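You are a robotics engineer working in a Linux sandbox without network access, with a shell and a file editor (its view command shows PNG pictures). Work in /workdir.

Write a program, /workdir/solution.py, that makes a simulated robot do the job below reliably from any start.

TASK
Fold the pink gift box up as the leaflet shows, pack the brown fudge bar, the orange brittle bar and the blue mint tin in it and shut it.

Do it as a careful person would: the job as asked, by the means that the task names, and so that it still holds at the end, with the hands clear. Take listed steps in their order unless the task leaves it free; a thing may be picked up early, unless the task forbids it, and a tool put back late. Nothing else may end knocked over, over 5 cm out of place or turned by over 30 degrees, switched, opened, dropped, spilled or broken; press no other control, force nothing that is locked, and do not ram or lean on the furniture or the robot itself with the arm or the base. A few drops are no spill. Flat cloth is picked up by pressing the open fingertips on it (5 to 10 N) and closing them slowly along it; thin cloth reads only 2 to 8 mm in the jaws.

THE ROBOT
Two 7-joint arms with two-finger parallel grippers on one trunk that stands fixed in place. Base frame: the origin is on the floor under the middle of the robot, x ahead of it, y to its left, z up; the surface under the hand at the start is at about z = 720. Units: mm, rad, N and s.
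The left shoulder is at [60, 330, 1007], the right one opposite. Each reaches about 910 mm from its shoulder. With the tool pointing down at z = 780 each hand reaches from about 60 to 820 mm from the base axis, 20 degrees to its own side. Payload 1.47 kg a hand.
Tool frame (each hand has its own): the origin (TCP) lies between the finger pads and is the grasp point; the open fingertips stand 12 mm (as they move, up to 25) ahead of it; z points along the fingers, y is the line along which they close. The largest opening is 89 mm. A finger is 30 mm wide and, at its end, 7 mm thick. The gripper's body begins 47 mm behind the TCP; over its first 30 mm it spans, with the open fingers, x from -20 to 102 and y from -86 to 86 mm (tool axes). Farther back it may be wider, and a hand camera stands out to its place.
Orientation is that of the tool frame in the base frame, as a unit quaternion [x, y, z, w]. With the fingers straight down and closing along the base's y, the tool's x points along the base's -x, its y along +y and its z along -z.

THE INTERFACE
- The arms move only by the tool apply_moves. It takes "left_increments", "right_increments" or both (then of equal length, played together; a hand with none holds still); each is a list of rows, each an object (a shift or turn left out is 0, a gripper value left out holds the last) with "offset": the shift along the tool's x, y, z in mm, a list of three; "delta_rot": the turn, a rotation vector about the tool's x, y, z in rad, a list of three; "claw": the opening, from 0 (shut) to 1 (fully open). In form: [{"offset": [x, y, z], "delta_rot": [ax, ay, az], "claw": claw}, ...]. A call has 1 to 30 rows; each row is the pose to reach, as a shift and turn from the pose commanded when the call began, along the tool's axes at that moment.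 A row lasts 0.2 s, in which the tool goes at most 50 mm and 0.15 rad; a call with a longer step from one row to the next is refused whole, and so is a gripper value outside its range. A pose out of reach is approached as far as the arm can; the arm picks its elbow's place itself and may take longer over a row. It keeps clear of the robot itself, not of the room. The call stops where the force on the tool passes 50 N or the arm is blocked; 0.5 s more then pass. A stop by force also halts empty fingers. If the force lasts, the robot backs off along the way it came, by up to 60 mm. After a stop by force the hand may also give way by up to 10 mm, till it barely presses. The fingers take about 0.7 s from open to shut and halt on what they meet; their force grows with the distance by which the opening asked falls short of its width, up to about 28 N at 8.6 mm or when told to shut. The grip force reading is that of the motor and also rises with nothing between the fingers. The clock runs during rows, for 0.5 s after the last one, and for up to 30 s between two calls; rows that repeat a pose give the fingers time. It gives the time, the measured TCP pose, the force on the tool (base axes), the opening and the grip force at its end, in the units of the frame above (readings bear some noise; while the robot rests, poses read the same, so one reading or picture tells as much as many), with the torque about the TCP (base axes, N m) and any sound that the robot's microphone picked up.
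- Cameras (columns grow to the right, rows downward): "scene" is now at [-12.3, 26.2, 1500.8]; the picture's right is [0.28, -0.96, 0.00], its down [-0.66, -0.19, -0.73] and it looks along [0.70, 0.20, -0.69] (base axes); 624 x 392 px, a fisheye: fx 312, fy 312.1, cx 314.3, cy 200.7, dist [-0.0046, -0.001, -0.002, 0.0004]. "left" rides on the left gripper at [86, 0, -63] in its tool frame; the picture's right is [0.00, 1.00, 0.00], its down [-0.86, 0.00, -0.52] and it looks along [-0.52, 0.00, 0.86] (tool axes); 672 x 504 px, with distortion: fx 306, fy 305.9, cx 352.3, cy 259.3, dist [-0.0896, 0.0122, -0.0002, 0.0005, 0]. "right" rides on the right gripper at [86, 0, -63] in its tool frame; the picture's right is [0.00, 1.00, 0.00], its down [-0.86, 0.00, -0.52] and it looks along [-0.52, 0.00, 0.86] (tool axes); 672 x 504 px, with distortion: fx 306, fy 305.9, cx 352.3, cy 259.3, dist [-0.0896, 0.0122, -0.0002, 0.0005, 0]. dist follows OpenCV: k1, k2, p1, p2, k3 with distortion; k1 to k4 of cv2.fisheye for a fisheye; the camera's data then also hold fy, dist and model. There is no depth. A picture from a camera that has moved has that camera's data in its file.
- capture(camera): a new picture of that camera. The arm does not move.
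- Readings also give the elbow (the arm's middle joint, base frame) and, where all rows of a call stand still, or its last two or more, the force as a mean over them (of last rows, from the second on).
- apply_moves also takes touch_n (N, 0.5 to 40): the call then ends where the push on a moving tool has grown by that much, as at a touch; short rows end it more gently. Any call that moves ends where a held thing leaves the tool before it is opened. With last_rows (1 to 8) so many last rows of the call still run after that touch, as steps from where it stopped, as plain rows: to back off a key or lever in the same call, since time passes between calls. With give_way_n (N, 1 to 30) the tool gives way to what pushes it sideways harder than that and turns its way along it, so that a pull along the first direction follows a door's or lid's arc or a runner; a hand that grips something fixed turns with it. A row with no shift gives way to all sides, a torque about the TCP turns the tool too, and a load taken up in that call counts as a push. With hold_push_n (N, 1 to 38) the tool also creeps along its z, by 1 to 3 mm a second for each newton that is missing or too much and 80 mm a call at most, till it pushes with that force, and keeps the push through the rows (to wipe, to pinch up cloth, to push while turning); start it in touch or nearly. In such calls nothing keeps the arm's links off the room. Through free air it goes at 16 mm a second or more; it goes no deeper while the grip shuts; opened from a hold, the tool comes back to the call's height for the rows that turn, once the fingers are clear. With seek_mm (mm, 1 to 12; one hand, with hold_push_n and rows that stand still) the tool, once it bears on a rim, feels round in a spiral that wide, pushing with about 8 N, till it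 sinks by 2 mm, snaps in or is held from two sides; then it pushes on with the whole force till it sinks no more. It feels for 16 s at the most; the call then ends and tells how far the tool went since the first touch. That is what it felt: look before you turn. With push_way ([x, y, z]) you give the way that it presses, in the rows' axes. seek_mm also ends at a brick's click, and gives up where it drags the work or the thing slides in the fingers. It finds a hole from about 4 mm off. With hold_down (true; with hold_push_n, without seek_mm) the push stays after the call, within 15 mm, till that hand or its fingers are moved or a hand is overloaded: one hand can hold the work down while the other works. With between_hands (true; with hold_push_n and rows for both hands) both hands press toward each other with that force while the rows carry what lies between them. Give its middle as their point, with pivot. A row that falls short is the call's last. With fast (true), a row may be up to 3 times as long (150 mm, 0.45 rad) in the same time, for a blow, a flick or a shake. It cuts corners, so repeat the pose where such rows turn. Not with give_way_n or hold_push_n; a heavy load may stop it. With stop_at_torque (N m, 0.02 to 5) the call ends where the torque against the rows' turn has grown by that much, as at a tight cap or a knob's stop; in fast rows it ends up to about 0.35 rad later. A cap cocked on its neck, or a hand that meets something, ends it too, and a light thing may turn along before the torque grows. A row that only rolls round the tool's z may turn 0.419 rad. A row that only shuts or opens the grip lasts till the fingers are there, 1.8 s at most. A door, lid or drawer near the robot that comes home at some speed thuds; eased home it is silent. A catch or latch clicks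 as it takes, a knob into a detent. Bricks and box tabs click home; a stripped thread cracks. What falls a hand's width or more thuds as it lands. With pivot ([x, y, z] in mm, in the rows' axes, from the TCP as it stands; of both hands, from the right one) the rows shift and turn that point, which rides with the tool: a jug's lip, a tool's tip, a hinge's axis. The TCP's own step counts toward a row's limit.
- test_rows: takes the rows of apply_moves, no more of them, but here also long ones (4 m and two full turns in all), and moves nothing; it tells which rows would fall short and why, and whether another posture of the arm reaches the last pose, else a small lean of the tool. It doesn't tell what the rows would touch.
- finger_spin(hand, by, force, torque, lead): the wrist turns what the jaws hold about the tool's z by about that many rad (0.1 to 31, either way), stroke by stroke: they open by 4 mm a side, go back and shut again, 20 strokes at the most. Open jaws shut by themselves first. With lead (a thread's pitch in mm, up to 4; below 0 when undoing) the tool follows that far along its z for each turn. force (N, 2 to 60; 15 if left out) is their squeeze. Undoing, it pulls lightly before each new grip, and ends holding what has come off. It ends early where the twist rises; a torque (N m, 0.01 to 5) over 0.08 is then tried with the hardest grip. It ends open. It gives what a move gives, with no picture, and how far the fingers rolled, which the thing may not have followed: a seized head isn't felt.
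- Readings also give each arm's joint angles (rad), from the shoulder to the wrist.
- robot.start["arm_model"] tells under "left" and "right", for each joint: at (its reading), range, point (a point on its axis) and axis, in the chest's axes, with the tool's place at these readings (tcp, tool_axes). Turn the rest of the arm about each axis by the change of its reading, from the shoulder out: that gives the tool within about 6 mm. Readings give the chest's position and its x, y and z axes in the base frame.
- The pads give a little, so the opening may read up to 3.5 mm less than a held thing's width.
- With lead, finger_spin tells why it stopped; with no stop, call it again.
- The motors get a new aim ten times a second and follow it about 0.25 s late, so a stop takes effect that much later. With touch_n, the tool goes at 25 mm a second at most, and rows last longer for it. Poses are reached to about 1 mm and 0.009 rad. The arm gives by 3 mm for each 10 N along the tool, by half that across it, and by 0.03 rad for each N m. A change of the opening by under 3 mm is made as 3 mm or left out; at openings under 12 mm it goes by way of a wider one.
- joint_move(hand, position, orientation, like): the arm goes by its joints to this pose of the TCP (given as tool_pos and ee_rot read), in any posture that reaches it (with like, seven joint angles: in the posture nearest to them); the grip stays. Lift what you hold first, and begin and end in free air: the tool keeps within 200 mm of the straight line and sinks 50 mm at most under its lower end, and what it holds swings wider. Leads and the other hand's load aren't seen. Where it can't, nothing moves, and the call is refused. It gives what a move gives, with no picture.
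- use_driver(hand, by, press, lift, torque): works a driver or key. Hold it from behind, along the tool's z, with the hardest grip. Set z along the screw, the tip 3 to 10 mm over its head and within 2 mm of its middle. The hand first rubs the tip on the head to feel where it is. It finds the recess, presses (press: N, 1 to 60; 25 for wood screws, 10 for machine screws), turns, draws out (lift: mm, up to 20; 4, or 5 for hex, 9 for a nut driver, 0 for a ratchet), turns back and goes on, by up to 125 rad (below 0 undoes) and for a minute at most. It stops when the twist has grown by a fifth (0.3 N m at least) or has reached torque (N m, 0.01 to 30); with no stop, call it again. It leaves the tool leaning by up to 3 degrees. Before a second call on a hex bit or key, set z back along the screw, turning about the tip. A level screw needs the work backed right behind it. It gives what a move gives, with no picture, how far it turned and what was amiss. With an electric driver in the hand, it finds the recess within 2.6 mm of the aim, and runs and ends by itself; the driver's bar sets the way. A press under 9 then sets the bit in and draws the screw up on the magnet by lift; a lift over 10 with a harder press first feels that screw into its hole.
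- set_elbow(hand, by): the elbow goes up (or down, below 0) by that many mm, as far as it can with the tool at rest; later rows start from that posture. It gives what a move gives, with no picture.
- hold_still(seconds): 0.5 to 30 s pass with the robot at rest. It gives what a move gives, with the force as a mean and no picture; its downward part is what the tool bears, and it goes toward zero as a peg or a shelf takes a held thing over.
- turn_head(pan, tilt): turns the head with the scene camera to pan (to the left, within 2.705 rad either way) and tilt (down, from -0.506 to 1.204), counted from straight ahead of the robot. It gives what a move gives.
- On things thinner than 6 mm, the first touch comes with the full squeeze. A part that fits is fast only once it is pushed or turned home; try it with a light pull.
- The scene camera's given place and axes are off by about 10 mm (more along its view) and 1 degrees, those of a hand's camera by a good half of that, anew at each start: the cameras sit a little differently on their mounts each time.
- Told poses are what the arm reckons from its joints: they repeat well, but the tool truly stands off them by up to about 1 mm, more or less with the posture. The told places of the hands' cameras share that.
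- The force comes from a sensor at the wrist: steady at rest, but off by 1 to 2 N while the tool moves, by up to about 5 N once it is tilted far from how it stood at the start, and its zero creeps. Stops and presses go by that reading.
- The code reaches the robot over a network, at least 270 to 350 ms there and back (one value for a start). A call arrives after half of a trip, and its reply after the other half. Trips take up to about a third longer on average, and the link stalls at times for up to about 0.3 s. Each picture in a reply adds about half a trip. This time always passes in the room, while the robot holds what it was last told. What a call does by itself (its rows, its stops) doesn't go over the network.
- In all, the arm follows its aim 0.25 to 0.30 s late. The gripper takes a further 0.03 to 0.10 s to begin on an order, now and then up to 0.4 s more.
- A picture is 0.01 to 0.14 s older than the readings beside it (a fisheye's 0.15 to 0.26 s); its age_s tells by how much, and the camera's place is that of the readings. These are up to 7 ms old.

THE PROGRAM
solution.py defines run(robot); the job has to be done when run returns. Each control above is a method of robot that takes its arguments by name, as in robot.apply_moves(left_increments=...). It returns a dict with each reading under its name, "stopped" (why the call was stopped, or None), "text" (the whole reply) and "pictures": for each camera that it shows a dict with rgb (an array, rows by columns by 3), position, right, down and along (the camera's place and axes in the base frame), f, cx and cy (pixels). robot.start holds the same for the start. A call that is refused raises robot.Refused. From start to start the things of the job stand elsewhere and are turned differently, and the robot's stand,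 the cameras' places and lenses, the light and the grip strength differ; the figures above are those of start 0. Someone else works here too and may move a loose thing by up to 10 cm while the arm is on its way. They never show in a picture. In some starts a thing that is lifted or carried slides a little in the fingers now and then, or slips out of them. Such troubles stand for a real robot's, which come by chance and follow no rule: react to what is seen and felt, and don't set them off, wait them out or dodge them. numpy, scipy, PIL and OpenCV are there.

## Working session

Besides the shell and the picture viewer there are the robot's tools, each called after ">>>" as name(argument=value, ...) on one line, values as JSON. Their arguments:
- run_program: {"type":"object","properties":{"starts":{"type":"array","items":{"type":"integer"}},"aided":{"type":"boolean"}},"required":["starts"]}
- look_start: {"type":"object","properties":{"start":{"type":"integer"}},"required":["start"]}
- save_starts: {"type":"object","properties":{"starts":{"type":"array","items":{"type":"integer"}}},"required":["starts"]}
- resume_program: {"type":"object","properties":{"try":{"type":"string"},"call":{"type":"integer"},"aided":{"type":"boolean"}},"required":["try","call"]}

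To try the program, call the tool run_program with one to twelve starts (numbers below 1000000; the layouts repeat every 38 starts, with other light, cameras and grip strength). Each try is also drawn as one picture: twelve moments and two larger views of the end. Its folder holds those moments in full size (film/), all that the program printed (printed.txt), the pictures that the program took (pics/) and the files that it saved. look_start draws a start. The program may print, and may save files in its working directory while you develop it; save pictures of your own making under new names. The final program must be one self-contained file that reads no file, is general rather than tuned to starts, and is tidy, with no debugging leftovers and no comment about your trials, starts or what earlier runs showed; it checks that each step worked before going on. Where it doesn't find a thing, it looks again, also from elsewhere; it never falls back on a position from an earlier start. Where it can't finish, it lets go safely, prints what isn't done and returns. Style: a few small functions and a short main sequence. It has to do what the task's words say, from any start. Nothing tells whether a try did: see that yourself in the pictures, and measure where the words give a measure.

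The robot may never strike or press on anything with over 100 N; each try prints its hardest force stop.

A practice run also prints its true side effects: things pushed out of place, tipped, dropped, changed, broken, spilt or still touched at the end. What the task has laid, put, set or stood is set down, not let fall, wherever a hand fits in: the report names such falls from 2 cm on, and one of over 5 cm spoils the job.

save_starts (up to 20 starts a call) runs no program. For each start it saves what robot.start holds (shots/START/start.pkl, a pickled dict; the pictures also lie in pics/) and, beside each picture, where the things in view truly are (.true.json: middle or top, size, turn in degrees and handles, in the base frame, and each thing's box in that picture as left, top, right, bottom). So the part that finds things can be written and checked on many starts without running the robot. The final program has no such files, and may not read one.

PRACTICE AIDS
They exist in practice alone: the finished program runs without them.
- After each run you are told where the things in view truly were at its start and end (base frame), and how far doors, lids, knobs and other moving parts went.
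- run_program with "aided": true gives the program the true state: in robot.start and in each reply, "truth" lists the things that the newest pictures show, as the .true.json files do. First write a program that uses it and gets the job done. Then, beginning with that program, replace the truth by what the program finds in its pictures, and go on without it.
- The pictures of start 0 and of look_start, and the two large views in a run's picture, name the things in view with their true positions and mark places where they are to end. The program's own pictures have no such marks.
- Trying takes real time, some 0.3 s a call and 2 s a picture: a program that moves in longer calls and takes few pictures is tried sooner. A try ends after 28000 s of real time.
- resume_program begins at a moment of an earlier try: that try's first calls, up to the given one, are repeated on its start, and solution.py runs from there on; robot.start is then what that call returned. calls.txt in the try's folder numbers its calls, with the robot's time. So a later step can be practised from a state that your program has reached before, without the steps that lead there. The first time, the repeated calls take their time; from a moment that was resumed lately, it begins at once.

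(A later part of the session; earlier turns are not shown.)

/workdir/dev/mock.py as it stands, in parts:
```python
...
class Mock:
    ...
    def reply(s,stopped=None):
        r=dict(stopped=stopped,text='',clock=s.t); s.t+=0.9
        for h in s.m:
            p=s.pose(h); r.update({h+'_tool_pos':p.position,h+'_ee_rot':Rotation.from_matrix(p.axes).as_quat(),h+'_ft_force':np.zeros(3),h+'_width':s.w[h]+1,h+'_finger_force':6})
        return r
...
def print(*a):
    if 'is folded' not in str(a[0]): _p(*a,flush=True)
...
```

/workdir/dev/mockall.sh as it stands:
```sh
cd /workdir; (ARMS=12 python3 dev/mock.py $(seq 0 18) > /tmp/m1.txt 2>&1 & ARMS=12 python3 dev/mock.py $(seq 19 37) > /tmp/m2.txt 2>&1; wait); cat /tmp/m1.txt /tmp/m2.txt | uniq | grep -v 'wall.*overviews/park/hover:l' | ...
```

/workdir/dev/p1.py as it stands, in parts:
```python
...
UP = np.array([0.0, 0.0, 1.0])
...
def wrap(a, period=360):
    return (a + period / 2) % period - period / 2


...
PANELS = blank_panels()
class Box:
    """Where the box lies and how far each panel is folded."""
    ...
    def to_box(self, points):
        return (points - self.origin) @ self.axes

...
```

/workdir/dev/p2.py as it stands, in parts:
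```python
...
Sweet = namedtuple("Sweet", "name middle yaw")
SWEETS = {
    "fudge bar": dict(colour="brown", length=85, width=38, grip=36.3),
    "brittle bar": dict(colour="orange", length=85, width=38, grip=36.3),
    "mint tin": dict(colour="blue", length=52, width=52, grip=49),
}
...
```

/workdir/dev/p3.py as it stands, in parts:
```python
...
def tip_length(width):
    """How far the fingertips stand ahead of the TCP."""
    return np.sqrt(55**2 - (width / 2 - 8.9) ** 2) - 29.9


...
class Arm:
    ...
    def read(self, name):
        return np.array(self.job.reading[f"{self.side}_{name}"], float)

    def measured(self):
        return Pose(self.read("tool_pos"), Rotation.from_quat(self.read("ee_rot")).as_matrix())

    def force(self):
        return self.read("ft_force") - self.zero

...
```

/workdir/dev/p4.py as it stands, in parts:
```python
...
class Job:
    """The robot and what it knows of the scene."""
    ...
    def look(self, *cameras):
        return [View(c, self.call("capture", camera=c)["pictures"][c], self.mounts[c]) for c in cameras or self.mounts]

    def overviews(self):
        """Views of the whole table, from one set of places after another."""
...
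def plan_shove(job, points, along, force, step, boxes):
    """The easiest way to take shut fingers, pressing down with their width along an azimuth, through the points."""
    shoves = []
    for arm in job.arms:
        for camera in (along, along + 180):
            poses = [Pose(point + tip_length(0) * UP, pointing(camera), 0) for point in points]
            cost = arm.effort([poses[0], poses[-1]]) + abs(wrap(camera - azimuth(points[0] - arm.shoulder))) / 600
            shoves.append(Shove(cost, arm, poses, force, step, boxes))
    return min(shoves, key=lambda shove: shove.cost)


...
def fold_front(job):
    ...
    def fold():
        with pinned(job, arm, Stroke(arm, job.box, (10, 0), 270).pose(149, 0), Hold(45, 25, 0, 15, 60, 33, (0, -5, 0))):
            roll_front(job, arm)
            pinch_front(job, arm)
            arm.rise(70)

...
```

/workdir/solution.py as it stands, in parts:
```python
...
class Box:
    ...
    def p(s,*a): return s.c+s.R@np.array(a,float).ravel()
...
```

```bash
cd /workdir && sed -i 's/arm.effort(\[poses\[0\], poses\[-1\]\])/arm.effort([lifted(poses[0], 90), poses[0], poses[-1], lifted(poses[-1], 90)])/; s/Hold(45, 25, 0, 15, 60, 33/Hold(45, 25, -15, 15, 60, 33/' dev/p4.py && bash dev/mockall.sh
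cat > dev/dbg.py <<'E'


# ================================================================ DEBUG
import pickle, traceback, time
np.set_printoptions(precision=1, suppress=True, linewidth=250)
TRUE, LOOKS, NPIC = {}, [], [0]
NAMES = dict(zip(SWEETS, ('brown fudge bar', 'orange brittle bar', 'blue mint tin')))
def where(n=3):
    st = [f.name for f in traceback.extract_stack() if f.name not in ('<lambda>', 'where', 'log', '__enter__', '__exit__', 'achieve', 'drive', 'move') and not f.name.startswith('d_')]
    return '/'.join(st[-n:])
def note_truth(reply):
    for t in reply.get('truth') or []: TRUE[t['name'].replace('pink gift box ', '')] = t
def true_box():
    t = TRUE['pink gift box']; b = Box(*t['centre'][:2], t['yaw'])
    side = dict(near='right', far='left') if b.mirror > 0 else dict(near='left', far='right')
    for n in PANELS:
        k = dict(front='front wall', top='wall top', inner='inner wall', back='back wall', flap='lid flap').get(n, n)
        k = k.replace('near', side['near']).replace('far', side['far']).replace('wing', 'lid wing')
        if k in TRUE and 'now' in TRUE[k]: b.angles[n] = TRUE[k]['now']
    return b
def true_sweet(n):
    t = TRUE[NAMES[n]]; return Sweet(n, np.array(t['centre'], float) - 8 * UP, t['yaw'] * (n != 'mint tin'))
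def brief(b, names=None): return ' '.join('%s=%.0f' % (''.join(w[0] for w in n.split()) if ' ' in n else n, a) for n, a in b.angles.items() if (abs(a) > .5 if names is None else n in names))
def log(job, *a): print('%4.0f' % job.reading['clock'], *a, flush=True)
O = dict(globals()); O_call, O_look, O_init = Job.call, Job.look, Job.__init__
def d_init(job, robot):
    note_truth(robot.start); O_init(job, robot); JOB.append(job)
JOB = []
def d_call(job, name, **kw):
    r = O_call(job, name, **kw); note_truth(r)
    st = r['stopped']
    if st and 'as much as was asked' in st: st = 'touch'
    extra = [l for l in r['text'].split('\n') if 'short by' in l or 'sound' in l or 'click' in l or 'thud' in l]
    if name in ('apply_moves', 'joint_move'):
        arm = job.arms['left_increments' not in kw and kw.get('hand') != 'left']; p = arm.measured(); f = arm.force() @ job.box.axes
        line = '%4.0f   %s %s %s F%s w%.1f/%.0f %s %s' % (r['clock'], where(), arm.side[0], job.box.to_box(p.position + p.axes @ [-15, 0, tip_length(arm.read('width'))]), f, arm.read('width'), arm.read('finger_force'), st or '', extra or '')
        TRACE.write(line + ' q%s z%s\n' % (np.round(arm.read('joint angles'), 1), arm.zero)); TRACE.flush()
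        if extra or st and st != 'touch': print(line)
    return r
TRACE = open('trace.txt', 'w')
def d_look(job, *cams):
    views = O_look(job, *cams)
    pics = {v.camera: {**v.picture, 'rgb': cv2.imencode('.jpg', v.picture['rgb'], [1, 97, cv2.IMWRITE_JPEG_SAMPLING_FACTOR, cv2.IMWRITE_JPEG_SAMPLING_FACTOR_444])[1]} for v in views}
    with open('looks.pkl', 'ab') as f:
        pickle.dump(dict(tag=where(4), t=job.reading['clock'], pics=pics, mounts=dict(job.mounts), box=(*job.box.origin[:2], job.box.yaw, job.box.angles), truth=dict(TRUE),
                         reading={k: v for k, v in job.reading.items() if k not in ('pictures', 'truth')}), f)
    return views
Job.call, Job.look, Job.__init__ = d_call, d_look, d_init
def compare(job, tag, hinges=()):
    b = job.box
    if not TRUE: return log(job, tag, b.origin[:2], '%.1f' % b.yaw, brief(b, hinges))
    t = true_box(); log(job, tag, t.origin[:2], t.yaw, 'err', t.to_box(b.origin)[:2], '%.1f' % wrap(b.yaw - t.yaw), *(('seen', brief(b, hinges), '| true', brief(t)) if hinges else ()))
    if USE_TRUTH: job.box = t
def d_find_blank(job):
    try: views = O['find_blank'](job)
    except Failed:
        if not USE_TRUTH: raise
        print('VISION: blank not found'); views = next(job.overviews())
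    compare(job, 'blank'); return views
def d_survey(job):
    try: O['survey'](job)
    except Failed as e:
        if not USE_TRUTH: raise
        print('VISION: survey', e)
    compare(job, 'survey'); print('     mounts', *job.mounts.values())
def d_see_box(job, hinges=(), *a, **k):
    O['see_box'](job, hinges, *a, **k); compare(job, where(2), hinges)
def d_find_sweets(job, views, *a):
    found = O['find_sweets'](job, views, *a)
    log(job, 'sweets', *['%s%s' % (s.name[0], (s.middle - (true_sweet(s.name).middle if TRUE else 0))[:2].round()) for s in found])
    return [true_sweet(n) for n in SWEETS] if USE_TRUTH else found
def d_see_sweet(job, arm, sweet, *a):
    try: s = O['see_sweet'](job, arm, sweet, *a)
    except Failed as e:
        if not USE_TRUTH: raise
        print('VISION', e); s = sweet
    if not TRUE: log(job, 'see', s); return s
    t = true_sweet(s.name); log(job, 'see', s.name, arm.side, t.middle, 'err', s.middle - t.middle, wrap(s.yaw - t.yaw, 180))
    return t if USE_TRUTH else s
def d_shove_blank(job, sh):
    b = sh.boxes[-1]; log(job, 'drag' if len(sh.poses) == 2 else 'spin', sh.arm.side, 'to', b.origin[:2], '%.0f' % b.yaw); O['shove_blank'](job, sh)
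def d_run(robot):
    O['run'](robot); job = JOB[0]
    if TRUE:
        job.look(); t = true_box(); log(job, 'END', brief(t), *[(t.to_box(true_sweet(n).middle), round(wrap(true_sweet(n).yaw - t.yaw - 90, 180))) for n in SWEETS])
for k in list(globals()):
    if k.startswith('d_') and k[2:] in O: globals()[k[2:]] = globals()[k]
E
cat > dev/build.sh <<'E'
# build.sh [truth|vision|final] [extra file]
cd /workdir; cat dev/p1.py dev/p2.py dev/p3.py dev/p4.py > solution.py
if [ "$1" != final ]; then cat dev/dbg.py >> solution.py; [ "$1" = truth ] && echo "USE_TRUTH = True" >> solution.py || echo "USE_TRUTH = False" >> solution.py; [ -n "$2" ] && cat $2 >> solution.py; fi
python3 -m pyflakes solution.py 2>/dev/null | head; python3 -m py_compile solution.py; wc -l solution.py
E
bash dev/build.sh truth
```

```text
0 578,-157,162 -> 530,-20,-180 r:f0>310,20 r:b0>320,-120 rS18(-0.3) rD154(-0.0) l:f0 r:b0 r:m20 t=896 pics=102
      fold_front arms 10 fold/roll_front/drive/drive/move:l
1 567,-147,-163 -> 530,-20,-180 l:f20>390,160 rS-17(-0.3) rD131(-0.0) l:f0 r:b0 r:m20 t=870 pics=98
      fold_front arms 10 fold/roll_front/drive/drive/move:l
2 508,-210,-53 -> 527,20,-3 l:f0>290,10 r:b0>280,-110 rS50(-0.1) rD170(0.0) lD47(0.1) l:f0 r:b0 r:m0 t=924 pics=105
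      fold_front arms 10 fold/roll_front/drive/drive/move:r
3 604,-110,132 -> 530,-20,-180 l:f0>340,100 r:m20>830,-290 rS48(-0.2) rD157(-0.1) l:f0 r:b0 r:m20 t=894 pics=102
      fold_front arms 10 fold/roll_front/drive/drive/move:l
4 653,-289,169 -> 530,-20,-180 l:f0>380,150 r:b0>330,-110 rS11(-0.2) rD170(-0.2) rD131(-0.0) l:f0 r:b0 r:m20 t=913 pics=105
      fold_front arms 10 fold/roll_front/drive/drive/move:l
5 646,-85,131 -> 536,-23,-180 r:b0>310,-160 r:m0>450,-330 rS49(-0.1) rD170(-0.1) l:f0 r:b0 r:m0 t=911 pics=102
      fold_front arms 10 fold/roll_front/drive/drive/move:l
6 534,-152,-158 -> 530,-20,-180 rS-22(-0.3) rD137(-0.0) r:f0 l:b0 r:m0 t=836 pics=94
      fold_front arms 10 fold/roll_front/drive/drive/move:l
7 588,-177,-20 -> 530,20,0 l:f0>690,260 r:b0>380,-180 rS20(-0.3) rD170(0.1) lD55(0.0) l:f0 r:b0 r:m20 t=922 pics=105
      fold_front arms 10 fold/roll_front/drive/drive/move:r
8 586,-113,176 -> 532,-20,176 r:b0>390,-300 rD107(-0.0) r:f35 r:b0 r:m0 t=850 pics=95
      fold_front arms 10 fold/roll_front/drive/drive/move:l
9 500,13,-45 -> 530,20,0 r:f0>540,-240 rS45(0.0) lD61(-0.0) r:f0 r:b0 r:m0 t=861 pics=98
      fold_front arms 10 fold/roll_front/drive/drive/move:r
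10 486,-234,120 -> 530,-20,-180 l:f0>710,110 l:b0>390,200 rD170(-0.1) rS50(0.1) lS10(-0.1) rD72(-0.0) l:f0 l:b0 r:m0 t=942 pics=108
      fold_front arms 10 fold/roll_front/drive/drive/move:l
11 546,-45,-70 -> 536,12,0 r:b0>430,-260 rS50(0.0) rS20(-0.2) rD170(1.5) l:f0 r:b0 r:m-20 t=899 pics=101
      fold_front arms 10 fold/roll_front/drive/drive/move:r
      pack_sweets wall 8 carry/carry/pick_up/hover:r
12 521,-462,98 -> 530,-20,-180 r:f0>300,20 r:b0>730,-110 rD170(2.6) rS50(-0.3) rS32(-0.1) rD170(-0.1) rD33(-0.0) l:f0 r:b20 r:m20 t=976 pics=111
      fold_front arms 10 fold/roll_front/drive/drive/move:l
13 606,-169,168 -> 531,-23,-180 l:f0>380,140 l:b20>460,230 r:m20>810,-310 rS12(-0.4) rD170(-0.1) l:f0 l:b0 r:m20 t=926 pics=106
      fold_front arms 10 fold/roll_front/drive/drive/move:l
14 628,-44,-10 -> 530,20,0 l:f0>330,110 rS10(-0.2) lD134(-0.0) l:f0 r:b0 r:m20 t=867 pics=98
      fold_front arms 10 fold/roll_front/drive/drive/move:r
15 565,-152,175 -> 533,-20,175 r:f0>330,-90 rD135(-0.0) r:f0 r:b0 r:m0 t=844 pics=95
      fold_front arms 10 fold/roll_front/drive/drive/move:l
16 594,-157,-43 -> 520,-20,5 r:f0>350,-170 rS48(-0.2) rD170(-0.0) lD59(0.0) r:f0 r:b0 r:m20 t=886 pics=101
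      fold_front arms 10 fold/roll_front/drive/drive/move:r
17 515,-160,-152 -> 530,-20,-180 l:f0>330,80 rS-28(-0.3) rD152(-0.1) l:f0 r:b0 r:m20 t=871 pics=98
      fold_front arms 10 fold/roll_front/drive/drive/move:l
18 589,-183,-63 -> 530,-20,-180 rS-50(-0.1) rS-50(0.3) lS-17(-0.0) rD156(-0.0) r:f0 r:b0 r:m20 t=890 pics=100
      fold_front arms 10 fold/roll_front/drive/drive/move:l
19 536,-222,102 -> 530,-20,-180 l:f0>320,80 l:b20>380,180 rS50(-0.0) rS28(-0.0) rD153(-0.1) l:f0 l:b0 r:m35 t=925 pics=105
      fold_front arms 10 fold/roll_front/drive/drive/move:l
20 545,-60,-74 -> 528,-18,0 r:m0>520,-340 rS50(0.0) rS24(-0.2) rD170(0.2) r:f0 r:b0 r:m0 t=887 pics=101
      fold_front arms 10 fold/roll_front/drive/drive/move:r
21 594,-158,-115 -> 530,-20,-180 rD153(-0.0) lS-50(3.1) lS-15(-0.1) rD71(-0.1) l:f0 r:b0 r:m0 t=889 pics=100
      fold_front arms 10 fold/roll_front/drive/drive/move:l
22 618,-228,-36 -> 530,10,0 r:f20>340,-200 r:b0>400,-310 rD170(-0.0) lD101(0.0) lS36(-0.1) lD60(-0.1) l:f35 r:b0 r:m20 t=949 pics=108
      fold_front arms 10 fold/roll_front/drive/drive/move:r
23 507,-195,-45 -> 518,-16,0 l:f0>300,180 rS45(-0.1) rD170(0.1) l:f0 r:b0 r:m-20 t=872 pics=98
      fold_front arms 10 fold/roll_front/drive/drive/move:r
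24 647,259,26 -> 520,80,5 l:f0>340,300 r:b0>650,-110 lS-21(-0.4) lD170(-0.2) lD65(-0.1) l:f0 r:b-20 l:m35 t=908 pics=105
      fold_front arms 10 fold/roll_front/drive/drive/move:r
25 506,-73,39 -> 530,10,0 r:f0>310,-140 r:b0>450,-290 lS-39(0.1) lD72(0.1) r:f0 r:b0 r:m20 t=896 pics=102
      fold_front arms 10 fold/roll_front/drive/drive/move:r
26 537,-226,-89 -> 530,-20,-180 l:f0>380,150 r:b0>340,-360 rS-50(-0.2) rS-41(-0.1) rD150(-0.0) l:f0 r:b0 r:m0 t=928 pics=105
      fold_front arms 10 fold/roll_front/drive/drive/move:l
27 528,-295,-6 -> 520,-50,10 r:f0>320,-140 l:b0>700,80 rS16(-0.5) rD170(-0.1) rD77(0.1) r:f0 l:b20 r:m0 t=918 pics=105
      fold_front arms 10 fold/roll_front/drive/drive/move:r
28 530,-164,-29 -> 521,-22,5 r:m0>740,-350 rS34(-0.3) rD170(0.4) r:f0 r:b0 r:m0 t=863 pics=98
      fold_front arms 10 fold/roll_front/drive/drive/move:r
29 552,-246,-50 -> 520,0,0 l:f0>370,240 r:b0>340,-370 rS50(-0.2) rD170(-0.0) lD57(0.1) l:f0 r:b0 r:m20 t=924 pics=105
24 647,259,26 -> 520,80,5 l:f0>340,300 r:b0>650,-110 lS-21(-0.4) lD170(-0.2) lD65(-0.1) l:f0 r:b-20 l:m35 t=908 pics=105
33 532,-515,-37 -> 487,-99,173 r:f0>310,-550 r:b0>710,-200 r:m20>830,-330 rS-50(-0.3) rD170(-0.4) rS-50(-0.4) rS-50(-0.5) rD170(-0.2) rD51(-0.1) r:f-20 r:b0 r:m20 t=1042 pics=118
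1394 solution.py
```

```bash
cd /workdir && sed -i 's/ARMS=12/ARMS=5/g' dev/mockall.sh && python3 - <<'E'
s=open('dev/dbg.py').read()
s=s.replace("def log(job, *a): print('%4.0f' % job.reading['clock'], *a, flush=True)",'''import builtins
LOG = open('log.txt', 'w')
def print(*a):
    builtins.print(*a, file=LOG, flush=True)
    if any(k in ' '.join(map(str, a[:2])) for k in ('Stopped', 'END', 'Trying', 'The ')): builtins.print(' '.join(map(str, a))[:330], flush=True)
def log(job, *a): print('%4.0f' % job.reading['clock'], *a)''')
s=s.replace("*[(t.to_box(true_sweet(n).middle), round(wrap(true_sweet(n).yaw - t.yaw - 90, 180))) for n in SWEETS])","*['%s%d' % (t.to_box(true_sweet(n).middle).round().astype(int), round(wrap(true_sweet(n).yaw - t.yaw - 90, 180))) for n in SWEETS])")
open('dev/dbg.py','w').write(s)
E
bash dev/build.sh truth
```

```text
1399 solution.py
```

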